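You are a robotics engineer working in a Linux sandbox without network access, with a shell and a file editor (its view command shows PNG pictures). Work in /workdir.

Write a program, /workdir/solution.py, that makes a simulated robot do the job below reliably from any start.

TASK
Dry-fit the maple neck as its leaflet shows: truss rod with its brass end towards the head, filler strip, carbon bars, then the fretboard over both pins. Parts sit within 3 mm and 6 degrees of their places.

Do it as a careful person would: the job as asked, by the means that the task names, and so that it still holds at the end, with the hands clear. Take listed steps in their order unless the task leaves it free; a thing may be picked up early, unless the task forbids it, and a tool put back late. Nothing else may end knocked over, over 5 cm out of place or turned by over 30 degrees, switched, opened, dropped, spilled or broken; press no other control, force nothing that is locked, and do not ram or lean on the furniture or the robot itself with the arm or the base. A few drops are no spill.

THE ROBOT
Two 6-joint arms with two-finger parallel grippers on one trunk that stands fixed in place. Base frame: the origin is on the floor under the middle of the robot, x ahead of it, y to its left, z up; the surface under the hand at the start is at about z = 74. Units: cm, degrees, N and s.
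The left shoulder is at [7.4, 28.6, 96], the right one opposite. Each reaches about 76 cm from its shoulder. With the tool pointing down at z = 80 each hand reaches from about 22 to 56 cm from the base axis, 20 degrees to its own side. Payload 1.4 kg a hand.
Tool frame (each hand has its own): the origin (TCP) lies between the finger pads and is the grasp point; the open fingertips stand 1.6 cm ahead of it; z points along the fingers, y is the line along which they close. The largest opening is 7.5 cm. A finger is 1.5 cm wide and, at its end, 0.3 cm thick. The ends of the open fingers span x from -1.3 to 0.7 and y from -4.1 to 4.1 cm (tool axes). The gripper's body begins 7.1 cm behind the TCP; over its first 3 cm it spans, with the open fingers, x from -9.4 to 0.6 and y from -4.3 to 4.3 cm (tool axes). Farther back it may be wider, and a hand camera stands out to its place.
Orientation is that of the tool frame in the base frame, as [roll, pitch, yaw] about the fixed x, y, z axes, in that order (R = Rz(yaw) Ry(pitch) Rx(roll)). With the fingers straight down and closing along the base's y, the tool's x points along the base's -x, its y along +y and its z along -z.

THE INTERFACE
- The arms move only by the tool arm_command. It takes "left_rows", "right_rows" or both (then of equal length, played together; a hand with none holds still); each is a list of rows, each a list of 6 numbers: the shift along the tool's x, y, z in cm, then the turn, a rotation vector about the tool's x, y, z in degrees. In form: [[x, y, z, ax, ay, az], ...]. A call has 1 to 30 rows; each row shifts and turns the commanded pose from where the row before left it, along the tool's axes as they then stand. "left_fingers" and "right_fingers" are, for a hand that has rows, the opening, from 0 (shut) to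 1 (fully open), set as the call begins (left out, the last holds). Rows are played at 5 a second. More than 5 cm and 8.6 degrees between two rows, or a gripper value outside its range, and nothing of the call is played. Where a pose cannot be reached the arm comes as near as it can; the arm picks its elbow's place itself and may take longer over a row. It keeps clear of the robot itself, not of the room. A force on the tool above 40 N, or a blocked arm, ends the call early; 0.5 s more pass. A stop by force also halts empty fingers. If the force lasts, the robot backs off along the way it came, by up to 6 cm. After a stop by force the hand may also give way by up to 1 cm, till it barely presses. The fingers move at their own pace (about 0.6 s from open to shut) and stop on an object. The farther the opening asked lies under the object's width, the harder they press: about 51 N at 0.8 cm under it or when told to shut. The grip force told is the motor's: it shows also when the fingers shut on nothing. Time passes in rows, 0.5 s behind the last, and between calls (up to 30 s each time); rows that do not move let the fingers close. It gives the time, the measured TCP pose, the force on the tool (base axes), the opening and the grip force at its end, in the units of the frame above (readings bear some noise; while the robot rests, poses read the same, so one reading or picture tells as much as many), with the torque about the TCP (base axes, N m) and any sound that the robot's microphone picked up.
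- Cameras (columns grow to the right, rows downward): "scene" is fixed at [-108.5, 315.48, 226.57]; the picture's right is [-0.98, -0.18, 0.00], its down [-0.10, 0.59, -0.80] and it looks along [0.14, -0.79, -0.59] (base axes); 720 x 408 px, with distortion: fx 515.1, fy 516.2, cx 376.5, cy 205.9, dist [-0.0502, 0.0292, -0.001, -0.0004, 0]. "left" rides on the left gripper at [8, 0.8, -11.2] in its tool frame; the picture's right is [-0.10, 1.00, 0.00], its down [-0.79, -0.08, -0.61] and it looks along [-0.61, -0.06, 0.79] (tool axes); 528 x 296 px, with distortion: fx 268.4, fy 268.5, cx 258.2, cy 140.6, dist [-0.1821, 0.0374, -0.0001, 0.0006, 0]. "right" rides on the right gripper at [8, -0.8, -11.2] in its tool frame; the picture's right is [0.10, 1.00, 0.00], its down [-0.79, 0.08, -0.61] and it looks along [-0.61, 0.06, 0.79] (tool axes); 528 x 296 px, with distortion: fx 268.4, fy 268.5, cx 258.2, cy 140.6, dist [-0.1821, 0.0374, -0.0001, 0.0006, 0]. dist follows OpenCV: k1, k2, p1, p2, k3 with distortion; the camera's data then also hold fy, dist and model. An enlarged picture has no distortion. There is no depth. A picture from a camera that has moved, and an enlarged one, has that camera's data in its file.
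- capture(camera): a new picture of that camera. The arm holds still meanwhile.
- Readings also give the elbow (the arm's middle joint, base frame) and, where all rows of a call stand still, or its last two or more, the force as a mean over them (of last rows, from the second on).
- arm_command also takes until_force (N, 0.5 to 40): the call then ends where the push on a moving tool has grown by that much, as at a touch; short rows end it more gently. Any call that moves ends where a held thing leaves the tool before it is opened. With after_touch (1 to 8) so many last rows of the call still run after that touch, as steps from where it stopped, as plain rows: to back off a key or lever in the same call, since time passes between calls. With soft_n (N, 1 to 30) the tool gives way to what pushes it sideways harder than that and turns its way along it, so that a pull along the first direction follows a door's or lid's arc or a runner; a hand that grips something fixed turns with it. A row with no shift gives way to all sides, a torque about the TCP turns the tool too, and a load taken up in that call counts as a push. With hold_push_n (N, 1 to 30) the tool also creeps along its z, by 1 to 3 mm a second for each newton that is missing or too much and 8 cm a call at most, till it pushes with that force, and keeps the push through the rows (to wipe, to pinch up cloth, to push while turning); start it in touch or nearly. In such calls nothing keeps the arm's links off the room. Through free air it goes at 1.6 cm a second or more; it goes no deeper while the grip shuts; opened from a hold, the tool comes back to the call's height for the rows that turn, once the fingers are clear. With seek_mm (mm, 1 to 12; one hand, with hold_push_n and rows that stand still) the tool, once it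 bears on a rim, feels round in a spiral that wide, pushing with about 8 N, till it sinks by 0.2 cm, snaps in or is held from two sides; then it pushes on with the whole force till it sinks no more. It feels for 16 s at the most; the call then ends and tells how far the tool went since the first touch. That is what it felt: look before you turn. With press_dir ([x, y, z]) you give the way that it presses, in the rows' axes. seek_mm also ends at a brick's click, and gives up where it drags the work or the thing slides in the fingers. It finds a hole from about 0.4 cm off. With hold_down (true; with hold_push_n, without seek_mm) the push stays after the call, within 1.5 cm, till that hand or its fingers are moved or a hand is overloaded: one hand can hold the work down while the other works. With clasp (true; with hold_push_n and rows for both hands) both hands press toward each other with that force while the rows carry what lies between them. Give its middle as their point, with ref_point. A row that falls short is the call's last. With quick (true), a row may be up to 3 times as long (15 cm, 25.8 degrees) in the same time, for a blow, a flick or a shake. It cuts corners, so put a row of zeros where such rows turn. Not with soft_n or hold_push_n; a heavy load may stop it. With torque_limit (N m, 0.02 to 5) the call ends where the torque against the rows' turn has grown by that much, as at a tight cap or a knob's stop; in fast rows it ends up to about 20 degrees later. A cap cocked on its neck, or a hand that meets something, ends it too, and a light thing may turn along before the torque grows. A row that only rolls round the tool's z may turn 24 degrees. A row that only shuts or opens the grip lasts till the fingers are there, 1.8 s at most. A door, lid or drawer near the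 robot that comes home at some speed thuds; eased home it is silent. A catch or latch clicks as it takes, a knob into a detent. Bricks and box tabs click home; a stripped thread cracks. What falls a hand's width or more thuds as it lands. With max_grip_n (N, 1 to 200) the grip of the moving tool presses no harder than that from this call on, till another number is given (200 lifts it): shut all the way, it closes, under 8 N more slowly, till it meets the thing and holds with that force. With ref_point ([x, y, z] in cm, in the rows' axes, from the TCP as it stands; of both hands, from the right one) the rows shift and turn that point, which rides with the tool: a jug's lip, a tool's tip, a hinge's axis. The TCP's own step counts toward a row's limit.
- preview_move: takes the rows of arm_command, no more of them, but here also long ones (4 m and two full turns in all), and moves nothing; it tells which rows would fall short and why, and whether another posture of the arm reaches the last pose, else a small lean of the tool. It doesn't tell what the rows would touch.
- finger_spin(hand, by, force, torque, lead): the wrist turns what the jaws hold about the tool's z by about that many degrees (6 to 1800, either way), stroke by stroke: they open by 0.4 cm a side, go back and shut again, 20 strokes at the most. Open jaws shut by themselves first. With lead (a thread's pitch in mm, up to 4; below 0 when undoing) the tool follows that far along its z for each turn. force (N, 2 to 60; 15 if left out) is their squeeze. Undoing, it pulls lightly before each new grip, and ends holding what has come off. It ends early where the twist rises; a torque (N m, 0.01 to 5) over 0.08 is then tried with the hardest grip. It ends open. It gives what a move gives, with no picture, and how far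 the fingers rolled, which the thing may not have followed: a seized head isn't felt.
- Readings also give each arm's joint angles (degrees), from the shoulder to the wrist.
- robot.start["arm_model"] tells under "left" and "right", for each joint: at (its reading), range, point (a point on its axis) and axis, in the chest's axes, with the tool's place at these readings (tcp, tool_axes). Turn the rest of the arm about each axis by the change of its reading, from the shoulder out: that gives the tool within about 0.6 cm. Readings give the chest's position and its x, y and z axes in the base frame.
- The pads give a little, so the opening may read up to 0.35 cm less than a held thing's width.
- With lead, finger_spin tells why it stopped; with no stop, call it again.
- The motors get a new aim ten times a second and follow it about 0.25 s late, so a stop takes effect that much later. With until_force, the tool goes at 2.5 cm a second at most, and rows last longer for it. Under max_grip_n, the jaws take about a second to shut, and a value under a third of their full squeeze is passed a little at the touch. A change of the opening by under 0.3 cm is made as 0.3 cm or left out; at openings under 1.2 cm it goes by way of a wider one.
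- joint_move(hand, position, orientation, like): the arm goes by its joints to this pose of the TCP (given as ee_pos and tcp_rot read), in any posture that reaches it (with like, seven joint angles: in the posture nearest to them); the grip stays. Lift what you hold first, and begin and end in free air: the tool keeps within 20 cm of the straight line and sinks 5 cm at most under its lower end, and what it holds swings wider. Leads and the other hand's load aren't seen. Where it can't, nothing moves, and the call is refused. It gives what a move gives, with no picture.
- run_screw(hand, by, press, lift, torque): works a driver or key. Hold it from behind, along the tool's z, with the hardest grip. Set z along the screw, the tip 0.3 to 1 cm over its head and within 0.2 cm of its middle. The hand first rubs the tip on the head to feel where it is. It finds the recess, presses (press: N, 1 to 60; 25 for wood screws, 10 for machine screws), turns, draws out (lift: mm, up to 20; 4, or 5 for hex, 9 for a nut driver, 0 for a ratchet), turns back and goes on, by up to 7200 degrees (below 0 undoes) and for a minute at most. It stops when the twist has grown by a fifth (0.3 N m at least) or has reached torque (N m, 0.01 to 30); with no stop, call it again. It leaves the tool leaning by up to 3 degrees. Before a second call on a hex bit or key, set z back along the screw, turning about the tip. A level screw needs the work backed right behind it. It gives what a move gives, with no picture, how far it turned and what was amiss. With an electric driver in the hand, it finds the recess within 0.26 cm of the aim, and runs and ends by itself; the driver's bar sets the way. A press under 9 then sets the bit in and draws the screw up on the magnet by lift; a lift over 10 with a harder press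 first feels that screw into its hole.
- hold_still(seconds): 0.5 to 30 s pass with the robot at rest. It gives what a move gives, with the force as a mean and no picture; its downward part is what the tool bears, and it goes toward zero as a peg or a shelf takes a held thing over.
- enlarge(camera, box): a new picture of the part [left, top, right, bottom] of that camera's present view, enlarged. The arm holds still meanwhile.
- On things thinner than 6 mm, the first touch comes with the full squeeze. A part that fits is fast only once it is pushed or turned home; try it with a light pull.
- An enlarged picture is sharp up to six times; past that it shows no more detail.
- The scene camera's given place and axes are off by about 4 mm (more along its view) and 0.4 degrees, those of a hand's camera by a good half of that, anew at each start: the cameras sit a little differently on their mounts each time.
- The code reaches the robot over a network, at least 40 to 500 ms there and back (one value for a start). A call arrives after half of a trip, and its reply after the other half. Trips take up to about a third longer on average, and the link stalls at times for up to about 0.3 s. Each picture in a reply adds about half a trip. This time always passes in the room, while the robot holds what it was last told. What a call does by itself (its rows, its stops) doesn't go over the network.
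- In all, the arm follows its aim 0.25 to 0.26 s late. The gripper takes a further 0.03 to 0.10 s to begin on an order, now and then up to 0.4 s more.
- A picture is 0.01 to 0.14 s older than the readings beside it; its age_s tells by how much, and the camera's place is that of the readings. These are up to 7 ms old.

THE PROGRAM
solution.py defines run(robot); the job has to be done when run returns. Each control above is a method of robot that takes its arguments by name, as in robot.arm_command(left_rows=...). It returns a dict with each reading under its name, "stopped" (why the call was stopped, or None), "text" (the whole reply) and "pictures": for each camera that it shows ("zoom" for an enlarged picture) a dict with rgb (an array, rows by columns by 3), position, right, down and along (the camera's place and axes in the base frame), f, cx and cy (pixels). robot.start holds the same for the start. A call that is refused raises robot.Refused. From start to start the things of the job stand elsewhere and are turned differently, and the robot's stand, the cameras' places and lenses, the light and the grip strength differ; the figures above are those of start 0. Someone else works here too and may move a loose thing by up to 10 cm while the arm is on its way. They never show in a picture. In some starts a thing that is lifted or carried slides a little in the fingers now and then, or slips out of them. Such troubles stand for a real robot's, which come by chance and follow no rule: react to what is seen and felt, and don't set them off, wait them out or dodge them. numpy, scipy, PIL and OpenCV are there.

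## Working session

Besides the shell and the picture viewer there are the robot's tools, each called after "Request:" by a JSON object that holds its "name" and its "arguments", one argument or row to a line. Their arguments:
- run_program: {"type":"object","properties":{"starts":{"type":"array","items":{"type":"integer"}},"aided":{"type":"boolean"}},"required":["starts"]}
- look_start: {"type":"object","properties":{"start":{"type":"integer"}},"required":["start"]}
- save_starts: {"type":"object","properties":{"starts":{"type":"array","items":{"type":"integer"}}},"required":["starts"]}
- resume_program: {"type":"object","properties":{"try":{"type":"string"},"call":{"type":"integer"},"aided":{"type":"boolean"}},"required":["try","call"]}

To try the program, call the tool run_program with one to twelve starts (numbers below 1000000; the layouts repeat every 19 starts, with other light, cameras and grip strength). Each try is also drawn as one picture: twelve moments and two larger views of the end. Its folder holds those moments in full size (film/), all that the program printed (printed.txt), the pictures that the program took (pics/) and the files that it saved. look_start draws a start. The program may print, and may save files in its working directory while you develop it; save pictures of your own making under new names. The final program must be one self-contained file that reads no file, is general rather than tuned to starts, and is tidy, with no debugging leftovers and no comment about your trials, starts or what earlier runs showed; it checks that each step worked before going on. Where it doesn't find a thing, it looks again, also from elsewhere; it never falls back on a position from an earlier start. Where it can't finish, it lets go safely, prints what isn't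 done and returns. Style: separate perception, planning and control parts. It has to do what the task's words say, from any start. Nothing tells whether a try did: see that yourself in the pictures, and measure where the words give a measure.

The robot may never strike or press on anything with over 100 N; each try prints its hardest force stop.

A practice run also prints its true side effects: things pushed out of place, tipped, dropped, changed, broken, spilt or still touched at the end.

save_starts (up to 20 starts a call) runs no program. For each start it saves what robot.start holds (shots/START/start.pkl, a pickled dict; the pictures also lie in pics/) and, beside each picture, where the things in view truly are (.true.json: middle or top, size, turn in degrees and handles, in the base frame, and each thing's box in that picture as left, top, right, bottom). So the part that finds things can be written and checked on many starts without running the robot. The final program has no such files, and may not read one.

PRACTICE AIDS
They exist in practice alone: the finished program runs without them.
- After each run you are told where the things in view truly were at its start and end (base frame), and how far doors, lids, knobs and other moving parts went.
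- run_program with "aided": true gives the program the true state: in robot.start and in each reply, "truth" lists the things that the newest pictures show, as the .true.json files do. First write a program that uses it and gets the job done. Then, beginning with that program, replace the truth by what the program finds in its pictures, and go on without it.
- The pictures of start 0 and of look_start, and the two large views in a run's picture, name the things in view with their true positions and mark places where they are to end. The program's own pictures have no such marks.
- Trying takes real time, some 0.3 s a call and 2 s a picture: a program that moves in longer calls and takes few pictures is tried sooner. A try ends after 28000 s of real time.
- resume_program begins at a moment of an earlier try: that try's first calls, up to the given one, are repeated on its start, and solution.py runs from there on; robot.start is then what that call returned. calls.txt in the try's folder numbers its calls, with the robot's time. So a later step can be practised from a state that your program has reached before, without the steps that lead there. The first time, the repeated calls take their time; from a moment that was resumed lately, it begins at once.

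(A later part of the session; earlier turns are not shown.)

Request:
{"name": "run_program", "arguments": {
  "starts": [219,220,221,222,223,224,225,226],
  "aided": true
}}

```text
start 219: the program ran to its end; ended at 446 s after 339 calls; force stops 0; side effects: none; picture: runs/053_start219/film.png
truly, at the start (base frame, cm): truss rod middle [31.8, -23.1, 75.7], turned -95.0 degrees; mahogany filler strip middle [25.8, -22.5, 75.5], turned -95.0 degrees; carbon bar middle [28.8, -22.9, 75.7], turned -95.0 degrees; carbon bar middle [34.7, -24.1, 75.7], turned -95.0 degrees; slotted fretboard middle [56.1, -12.9, 75.5], turned -88.0 degrees; strip rest middle [30.3, -22.6, 74.7], turned -95.0 degrees; tuner bushing middle [26.5, 20.5, 75.6], turned -5.0 degrees; tuner bushing middle [26.5, 23.7, 75.6], turned -22.0 degrees; tuner bushing middle [26.5, 26.9, 75.6], turned -39.0 degrees; fretboard rest middle [56.1, -12.9, 74.6], turned -88.0 degrees; bushing block middle [26.5, 28.5, 74.8], turned -90.0 degrees; slotted bone nut middle [31.8, 28.5, 74.5], turned -86.0 degrees; tuner bushing middle [26.5, 30.1, 75.6], turned -56.0 degrees; tuner bushing middle [26.5, 33.3, 75.6], turned -73.0 degrees; neck leaflet middle [72.7, -26.3, 87.3], turned -91.0 degrees
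truly, at the end (base frame, cm): slotted fretboard middle [44.0, -15.0, 77.7], turned -90.0 degrees; bushing block middle [26.5, 28.5, 74.8], turned -90.0 degrees; strip rest middle [30.3, -22.6, 74.7], turned -95.0 degrees; gold tuner middle [28.6, 43.5, 76.0], turned -90.0 degrees; gold tuner middle [28.6, 49.4, 76.0], turned -95.0 degrees; gold tuner middle [28.7, 54.8, 76.0], turned -78.0 degrees; neck rest middle [54.0, 47.6, 75.0], turned -90.0 degrees; fretboard rest middle [56.1, -12.9, 74.6], turned -88.0 degrees; fretted mahogany neck middle [54.0, 48.4, 77.3], turned -90.0 degrees; gold tuner middle [28.6, 60.8, 76.0], turned -87.0 degrees; gold tuner middle [28.6, 66.9, 76.0], turned -99.0 degrees
[ 80.7] rod r there True proud [] []
[179.6] filler r there True proud [] [0.02 0.04]
[268.0] bar r there True proud [] []
[339.5] bar r there True proud [] []
[439.9] left True [-0.05 -0.05  0.13 -0.04 -0.01  0.1  -0.04  0.03  0.06]
real 657 sim 446.1 at 11:16:30

start 220: the program ran to its end; ended at 441 s after 347 calls; force stops 0; side effects: none; picture: runs/053_start220/film.png
truly, at the start (base frame, cm): truss rod middle [35.1, 2.3, 75.7], turned -91.0 degrees; mahogany filler strip middle [29.1, 2.4, 75.5], turned -91.0 degrees; carbon bar middle [32.1, 2.3, 75.7], turned -91.0 degrees; carbon bar middle [38.1, 1.4, 75.7], turned -91.0 degrees; slotted fretboard middle [60.6, -7.2, 75.5], turned -88.0 degrees; strip rest middle [33.6, 2.7, 74.7], turned -91.0 degrees; tuner bushing middle [31.5, 35.5, 75.6], turned -5.0 degrees; tuner bushing middle [31.5, 38.7, 75.6], turned -22.0 degrees; tuner bushing middle [31.5, 41.9, 75.6], turned -39.0 degrees; bushing block middle [31.5, 43.5, 74.8], turned -90.0 degrees; tuner bushing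 middle [31.5, 45.1, 75.6], turned -56.0 degrees; slotted bone nut middle [36.8, 43.5, 74.5], turned -86.0 degrees; fretboard rest middle [60.6, -7.2, 74.6], turned -88.0 degrees; tuner bushing middle [31.5, 48.3, 75.6], turned -73.0 degrees; tuner bushing middle [31.5, 51.5, 75.6], turned -90.0 degrees
truly, at the end (base frame, cm): truss rod middle [49.0, -1.1, 76.3], turned -90.0 degrees; slotted fretboard middle [49.0, -0.1, 77.7], turned -90.0 degrees; bushing block middle [31.5, 43.5, 74.8], turned -90.0 degrees; strip rest middle [33.3, 2.7, 74.7], turned -91.0 degrees; fretboard rest middle [60.6, -7.2, 74.6], turned -88.0 degrees
[ 88.2] rod r there True proud [] []
[167.9] filler l there True proud [] [-0.08 -0.08]
[247.4] bar l there True proud [] []
[316.8] bar l there True proud [] []
[434.7] left True [ 0.05 -0.04  0.08  0.05 -0.    0.07  0.06  0.03  0.05]
real 643 sim 440.6 at 11:16:51

start 221: the program ran to its end; ended at 403 s after 323 calls; force stops 0; side effects: none; picture: runs/053_start221/film.png
truly, at the start (base frame, cm): truss rod middle [30.3, -17.3, 75.7], turned -91.0 degrees; mahogany filler strip middle [24.3, -17.1, 75.5], turned -91.0 degrees; carbon bar middle [27.3, -17.3, 75.7], turned -91.0 degrees; carbon bar middle [33.3, -18.2, 75.7], turned -91.0 degrees; slotted fretboard middle [55.8, -10.9, 75.5], turned -89.0 degrees; strip rest middle [28.8, -16.9, 74.7], turned -91.0 degrees; tuner bushing middle [26.5, 25.5, 75.6], turned -5.0 degrees; tuner bushing middle [26.5, 28.7, 75.6], turned -22.0 degrees; tuner bushing middle [26.5, 31.9, 75.6], turned -39.0 degrees; fretboard rest middle [55.8, -10.9, 74.6], turned -89.0 degrees; bushing block middle [26.5, 33.5, 74.8], turned -90.0 degrees; slotted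 bone nut middle [31.8, 33.5, 74.5], turned -86.0 degrees; tuner bushing middle [26.5, 35.1, 75.6], turned -56.0 degrees; tuner bushing middle [26.5, 38.3, 75.6], turned -73.0 degrees
truly, at the end (base frame, cm): slotted fretboard middle [44.0, -10.1, 77.7], turned -90.0 degrees; bushing block middle [26.5, 33.5, 74.8], turned -90.0 degrees; strip rest middle [28.8, -16.9, 74.7], turned -91.0 degrees; fretboard rest middle [55.8, -10.9, 74.6], turned -89.0 degrees; neck rest middle [54.0, 52.6, 75.0], turned -90.0 degrees; fretted mahogany neck middle [54.0, 53.4, 77.3], turned -90.0 degrees
[ 71.8] rod r there True proud [] []
[151.6] filler r there True proud [] [0.06 0.08]
[236.2] bar r there True proud [] []
[297.4] retry bar
[325.4] bar r there True proud [] []
[397.8] left True [0.06 0.02 0.07 0.06 0.04 0.05 0.06 0.05 0.04]
real 632 sim 402.8 at 11:16:04

start 222: the program ran to its end; ended at 392 s after 356 calls; force stops 0; side effects: none; picture: runs/053_start222/film.png
truly, at the start (base frame, cm): truss rod middle [36.8, 0.3, 75.7], turned -89.0 degrees; mahogany filler strip middle [30.8, 0.3, 75.5], turned -89.0 degrees; carbon bar middle [33.8, 0.2, 75.7], turned -89.0 degrees; carbon bar middle [39.9, -0.6, 75.7], turned -89.0 degrees; slotted fretboard middle [61.4, -9.4, 75.5], turned -92.0 degrees; strip rest middle [35.3, 0.6, 74.7], turned -89.0 degrees; tuner bushing middle [31.5, 30.5, 75.6], turned -5.0 degrees; tuner bushing middle [31.5, 33.7, 75.6], turned -22.0 degrees; tuner bushing middle [31.5, 36.9, 75.6], turned -39.0 degrees; bushing block middle [31.5, 38.5, 74.8], turned -90.0 degrees; slotted bone nut middle [36.8, 38.5, 74.5], turned -86.0 degrees; tuner bushing middle [31.5, 40.1, 75.6], turned -56.0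 degrees; fretboard rest middle [61.4, -9.4, 74.6], turned -92.0 degrees; tuner bushing middle [31.5, 43.3, 75.6], turned -73.0 degrees; tuner bushing middle [31.5, 46.5, 75.6], turned -90.0 degrees
truly, at the end (base frame, cm): slotted fretboard middle [49.1, -5.0, 77.7], turned -90.0 degrees; bushing block middle [31.5, 38.5, 74.8], turned -90.0 degrees; strip rest middle [35.1, 0.5, 74.7], turned -88.0 degrees; fretboard rest middle [61.4, -9.4, 74.6], turned -92.0 degrees
[ 84.9] rod r there True proud [] []
[159.7] filler r there True proud [] [-0.08 -0.08]
[222.3] bar r there True proud [] []
[298.8] bar r there True proud [] []
[386.3] left True [0.04 0.05 0.08 0.04 0.05 0.06 0.04 0.06 0.05]
real 621 sim 391.8 at 11:15:54

start 223: the program ran to its end; ended at 410 s after 309 calls; force stops 0; side effects: none; picture: runs/053_start223/film.png
truly, at the start (base frame, cm): truss rod middle [30.6, -7.9, 75.7], turned -97.0 degrees; mahogany filler strip middle [24.6, -7.1, 75.5], turned -97.0 degrees; carbon bar middle [27.6, -7.6, 75.7], turned -97.0 degrees; carbon bar middle [33.4, -9.1, 75.7], turned -97.0 degrees; slotted fretboard middle [56.1, -4.3, 75.5], turned -89.0 degrees; strip rest middle [29.1, -7.4, 74.7], turned -97.0 degrees; tuner bushing middle [26.5, 30.5, 75.6], turned -5.0 degrees; tuner bushing middle [26.5, 33.7, 75.6], turned -22.0 degrees; fretboard rest middle [56.1, -4.3, 74.6], turned -89.0 degrees; tuner bushing middle [26.5, 36.9, 75.6], turned -39.0 degrees; bushing block middle [26.5, 38.5, 74.8], turned -90.0 degrees; slotted bone nut middle [31.8, 38.5, 74.5], turned -86.0 degrees; tuner bushing middle [26.5, 40.1, 75.6], turned -56.0 degrees; neck leaflet middle [72.3, -11.2, 87.3], turned -92.0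 degrees
truly, at the end (base frame, cm): slotted fretboard middle [44.0, -5.0, 77.7], turned -90.0 degrees; bushing block middle [26.5, 38.5, 74.8], turned -90.0 degrees; strip rest middle [28.9, -7.4, 74.7], turned -97.0 degrees; fretboard rest middle [56.1, -4.3, 74.6], turned -89.0 degrees
[ 83.1] rod r there True proud [] []
[130.9] retry filler
[168.3] filler l there True proud [] [0.12 0.12]
[239.0] bar r there True proud [] []
[317.8] bar r there True proud [] []
[403.7] left True [-0.02  0.04  0.09 -0.03  0.02  0.09 -0.03  0.01  0.09]
real 586 sim 409.3 at 11:15:54

start 224: the program ran to its end; ended at 555 s after 377 calls; force stops 0; side effects: none; picture: runs/053_start224/film.png
truly, at the start (base frame, cm): truss rod middle [31.9, -14.9, 75.7], turned -86.0 degrees; mahogany filler strip middle [25.9, -15.3, 75.5], turned -86.0 degrees; carbon bar middle [28.9, -15.2, 75.7], turned -86.0 degrees; carbon bar middle [34.9, -15.6, 75.7], turned -86.0 degrees; slotted fretboard middle [54.6, -18.1, 75.5], turned -88.0 degrees; strip rest middle [30.4, -14.7, 74.7], turned -86.0 degrees; tuner bushing middle [26.5, 25.5, 75.6], turned -5.0 degrees; tuner bushing middle [26.5, 28.7, 75.6], turned -22.0 degrees; fretboard rest middle [54.6, -18.1, 74.6], turned -88.0 degrees; tuner bushing middle [26.5, 31.9, 75.6], turned -39.0 degrees; bushing block middle [26.5, 33.5, 74.8], turned -90.0 degrees; slotted bone nut middle [31.8, 33.5, 74.5], turned -86.0 degrees; tuner bushing middle [26.5, 35.1, 75.6], turned -56.0 degrees
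truly, at the end (base frame, cm): slotted fretboard middle [43.9, -10.0, 77.7], turned -90.0 degrees; bushing block middle [26.5, 33.5, 74.8], turned -90.0 degrees; strip rest middle [30.1, -14.7, 74.7], turned -86.0 degrees; fretboard rest middle [54.6, -18.1, 74.6], turned -88.0 degrees; neck rest middle [54.0, 52.7, 75.0], turned -90.0 degrees; fretted mahogany neck middle [54.0, 53.5, 77.3], turned -90.0 degrees
[ 98.4] rod r there True proud [] []
[193.1] filler r there True proud [] [-0.06 -0.06]
[281.0] bar r there True proud [] []
[352.2] retry bar
[389.1] bar r there True proud [] []
[429.8] TROUBLE the right arm did not finish a move: stopped in row 6 (right hand): the held thing left the tool; the commanded pose is now the measured one
[548.2] left True [-0.03 -0.08  0.08 -0.03 -0.05  0.06 -0.03 -0.03  0.04]
real 750 sim 554.6 at 11:18:39

start 225: the program ran to its end; ended at 396 s after 327 calls; force stops 0; side effects: none; picture: runs/053_start225/film.png
truly, at the start (base frame, cm): truss rod middle [36.8, -11.9, 75.7], turned -93.0 degrees; mahogany filler strip middle [30.8, -11.5, 75.5], turned -93.0 degrees; carbon bar middle [33.8, -11.8, 75.7], turned -93.0 degrees; carbon bar middle [39.8, -13.0, 75.7], turned -93.0 degrees; slotted fretboard middle [60.1, -13.4, 75.5], turned -92.0 degrees; strip rest middle [35.4, -11.5, 74.7], turned -93.0 degrees; tuner bushing middle [31.5, 30.5, 75.6], turned -5.0 degrees; tuner bushing middle [31.5, 33.7, 75.6], turned -22.0 degrees; tuner bushing middle [31.5, 36.9, 75.6], turned -39.0 degrees; bushing block middle [31.5, 38.5, 74.8], turned -90.0 degrees; tuner bushing middle [31.5, 40.1, 75.6], turned -56.0 degrees; slotted bone nut middle [36.8, 38.5, 74.5], turned -86.0 degrees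; fretboard rest middle [60.1, -13.4, 74.6], turned -92.0 degrees; tuner bushing middle [31.5, 43.3, 75.6], turned -73.0 degrees
truly, at the end (base frame, cm): truss rod middle [49.0, -6.1, 76.3], turned -90.0 degrees; slotted fretboard middle [49.0, -5.1, 77.7], turned -90.0 degrees; bushing block middle [31.5, 38.5, 74.8], turned -90.0 degrees; strip rest middle [35.3, -11.5, 74.7], turned -94.0 degrees; fretboard rest middle [60.1, -13.3, 74.6], turned -92.0 degrees
[ 86.8] rod r there True proud [] []
[159.0] filler r there True proud [] [-0.02 -0.04]
[222.0] bar r there True proud [] []
[289.6] bar r there True proud [] []
[390.3] left True [0.06 0.01 0.08 0.06 0.02 0.07 0.06 0.02 0.06]
real 593 sim 396.0 at 11:15:25

start 226: the program ran to its end; ended at 763 s after 676 calls; force stops 0; side effects: none; picture: runs/053_start226/film.png
truly, at the start (base frame, cm): truss rod middle [41.5, -9.5, 75.7], turned -88.0 degrees; mahogany filler strip middle [35.5, -9.6, 75.5], turned -88.0 degrees; carbon bar middle [38.5, -9.6, 75.7], turned -88.0 degrees; carbon bar middle [44.5, -10.2, 75.7], turned -88.0 degrees; slotted fretboard middle [64.7, -0.4, 75.5], turned -90.0 degrees; strip rest middle [40.0, -9.2, 74.7], turned -88.0 degrees; tuner bushing middle [36.5, 35.5, 75.6], turned -5.0 degrees; tuner bushing middle [36.5, 38.7, 75.6], turned -22.0 degrees; tuner bushing middle [36.5, 41.9, 75.6], turned -39.0 degrees; bushing block middle [36.5, 43.5, 74.8], turned -90.0 degrees; tuner bushing middle [36.5, 45.1, 75.6], turned -56.0 degrees; slotted bone nut middle [41.8, 43.5, 74.5], turned -86.0 degrees; fretboard rest middle [64.7, -0.4, 74.6], turned -90.0 degrees; tuner bushing middle [36.5, 48.3, 75.6], turned -73.0 degrees
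truly, at the end (base frame, cm): slotted fretboard middle [54.0, 0.0, 77.7], turned -90.0 degrees; bushing block middle [36.5, 43.5, 74.8], turned -90.0 degrees; strip rest middle [39.3, -9.3, 74.7], turned -88.0 degrees
[ 63.2] retry rod
[ 97.4] rod r there True proud [] []
[163.9] retry filler
[176.2] retry filler
[216.9] filler l there True proud [] [0.16 0.16]
[252.5] TROUBLE the right arm did not finish a move: stopped in row 6 (right hand): the held thing left the tool; the commanded pose is now the measured one
[267.0] bar r there False proud [] []
[397.8] TROUBLE the first carbon bar is not in the fingers
[530.8] bar l there True proud [] []
[604.0] bar r there True proud [] []
[694.0] left True [ 2.03 -0.34  0.7   2.02 -0.49  0.37  2.01 -0.65  0.04]
[757.3] left True [-0.01 -0.04  0.06 -0.    0.01  0.06 -0.    0.06  0.05]
real 1047 sim 763.4 at 11:23:30
```

```bash
cd /workdir; awk '/^\[2[4-9][0-9]\.|^\[3[0-9][0-9]\.|^\[4[0-9][0-9]\./' runs/053_start226/log.txt | cut -c1-220 | head -90
```

```text
[242.0] grasp miss [0.01 0.3  1.64]
[244.2] grasp miss [-0.06  0.2   0.04]
[245.8] gap 0.4
[248.6] see [3, 2, 3]
[248.6] first carbon bar in hand 0.4 [ 0.1   0.07 -0.08] [-0.08  0.23 -0.29]
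[252.5] TROUBLE the right arm did not finish a move: stopped in row 6 (right hand): the held thing left the tool; the commanded pose is now the measured one
[263.2]    colour l [-0.   -0.02]
[263.2] far wall bar -0.07 -0.92
[263.2] rims [np.float64(1.0), np.float64(1.0)]
[267.0]    colour r [ 0.05 -0.17]
[267.0] far wall bar -0.19 -0.9
[267.0] rims [np.float64(1.0), np.float64(1.0)]
[267.0] bar r there False proud [] []
[272.4] candidates [(-5.2, array([53.2,  0.3, 76.2])), (-4.0, array([56.2,  0.3, 76.2])), (-21.3, array([47.9,  4.9, 76.2])), (-16.7, array([45.7, -7. , 76.2])), (-13.7, array([60.9, -6.9, 76.2])), (-147.2, array([60.2, 
[286.6]    section 0 [55.84  7.56 78.42] [54.84 -6.44 77.9 ] 3.7
[291.2]    attitudes [-20.7]
[293.8] examined [0, 0] False [55.34  0.55 78.63] 0
[304.7]    section 0 [53.04  6.88 78.1 ] [53.2  -7.12 77.98] 4.7
[307.0]    attitudes [3.7]
[311.5] examined [0, 3] False [53.29 -2.02 78.59] -6
[323.2]    section -90 [55.17  7.34 77.5 ] [55.17 -6.66 77.5 ] 3.3
[327.7]    attitudes [0.2]
[329.8] examined [0, 1] True [55.37  0.35 77.84] 1
[336.4] candidates [(-15.3, array([45.2, -6.4, 76.2])), (-20.1, array([ 43.6, -10.4,  76.2])), (-27.4, array([47.7,  6.5, 76.2])), (-9.8, array([52.3,  1.9, 76.2])), (-4.9, array([56.4,  0.6, 76.2])), (-126.0, array([ 50
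[349.0]    section 0 [55.56  7.22 78.7 ] [54.8  -6.78 77.94] 3.3
[353.3]    attitudes [-18.4]
[356.3] examined [0, 0] False [55.18  0.19 78.79] 0
[368.6]    section 0 [52.25  6.3  78.1 ] [52.49 -7.7  77.94] 3.9
[370.9]    attitudes [16.2]
[377.2] examined [1, 3] False [52.47 -2.14 78.74] -6
[377.2] first carbon bar left [52.47 -2.14 78.74] grip [-4.74  0.    1.28] [ -0. -25.   0.]
[385.3] see [3, 2, 3]
[388.7] grasp miss [-0.57 -0.24  1.05]
[391.1] grasp miss [-0.42 -0.38 -0.73]
[393.6] grasp miss [-0.28 -0.2  -0.52]
[396.2] grasp miss [-0.04  0.14 -0.06]
[397.8] gap 0.0
[397.8] TROUBLE the first carbon bar is not in the fingers
[415.8] candidates [(-8.0, array([53.2,  0.3, 76.2])), (-13.9, array([56.2,  0.3, 76.2])), (-20.3, array([47.9,  6.5, 76.2])), (-6.9, array([45.5, -6.3, 76.2])), (-24.5, array([43.7, -9.8, 76.2])), (-12.1, array([60.7, -
[427.3]    section -90 [54.12  7.45 78.7 ] [53.76 -6.55 79.02] 3.2
[432.2]    attitudes [17.7]
[434.6] examined [3, 0] True [54.25  4.33 79.26] 6
[445.7]    section 0 [51.45  7.22 78.74] [52.13 -6.78 78.7 ] 4.2
[450.2]    attitudes [13.7]
[452.2] examined [1, 0] False [51.61  0.19 79.1 ] 0
[466.4]    section 0 [45.93  0.73 74.42] [ 46.25 -13.27  74.38] 10.9
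[468.7]    attitudes [32.]
[474.9] examined [3, 3] False [46.23 -6.55 74.79] 4
[474.9] first carbon bar left [46.23 -6.55 74.79] grip [-3.13 -0.    1.23] [  0. -40.   0.]
[481.5] see [3, 2, 3]
[484.9] grasp miss [0.19 0.18 1.36]
[487.3] grasp miss [-0.12  0.25 -0.02]
[489.9] grasp miss [ 0.02  0.12 -0.12]
[491.5] gap 0.38
[494.5] see [3, 2, 3]
[494.5] first carbon bar in hand 0.38 [-0.05 -0.01 -0.16] [-0.22 -0.21  0.09]
[499.2] see [3, 2, 3]
```

```bash
cd /workdir; cat dev/sh.py; cat dev/tr.py; cat dev/ends.py; ls runs/053_start226
```

```text
import sys,cv2; sys.path.insert(0,'/workdir/dev')
from dbg import sheet
d=sys.argv[1]; d=d if d.startswith('v/') else f'runs/{d}/dbg'
ns=[]
for a in sys.argv[2:]:
    if '-' in a: x,y=a.split('-'); ns+=list(range(int(x),int(y)+1))
    else: ns.append(int(a))
ims=[cv2.imread(f'/workdir/{d}/{n:03d}.jpg') for n in ns]
sheet([i for i in ims if i is not None],2 if len(ns)<=4 else 3,'/workdir/v/s.png')
import sys,pickle
st,log=pickle.load(open(f'/workdir/runs/{sys.argv[1]}/rec.pkl','rb'))
last={}
for i,(n,k,e) in enumerate(log):
    for t in e.get('truth',[]):
        nm=t['name']
        if not any(w in nm for w in sys.argv[2:]): continue
        key=(tuple(t['centre']),t['yaw'],t['tilt'],tuple(t['foot_top_z']))
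        if key not in last.setdefault(nm,[])[-3:]: print(i+1,e.get('clock'),nm,*key)
        last[nm].append(key)
import sys,re,glob,cv2,numpy as np
rows=[]
for d in sorted(glob.glob(f'/workdir/runs/{sys.argv[1]}_start*'))[int(sys.argv[2]):int(sys.argv[3])]:
    L=[l.split() for l in open(d+'/calls.txt') if l[0].isdigit()]
    s=''.join({'arm_command':'a','capture':'c','enlarge':'e','joint_move':'J'}.get(l[3],'?') for l in L)
    P=[p for p in sorted(glob.glob(d+'/pics/*.png')) if '/000_' not in p]
    idx=[i for i,c in enumerate(s) if c in 'ce']; assert len(P)==len(idx),(len(P),len(idx)); pic=dict(zip(idx,P))
    M=[m for m in re.finditer('aaaaca?cea?ce',s)]
    ims=[]
    for m in (M[0],M[3]):
        for i in range(m.start(),m.end()):
            if s[i]=='e':
                im=cv2.resize(cv2.imread(pic[i]),(480,270),interpolation=cv2.INTER_AREA); cv2.putText(im,f'{d[-3:]} #{i+1}',(4,18),0,.6,(0,255,255),2); ims.append(im)
    rows.append(np.hstack(ims))
cv2.imwrite('/workdir/v/'+sys.argv[4],np.vstack(rows))
calls.txt
dbg
film
film.png
log.txt
pics
printed.txt
rec.pkl
solution.py
```

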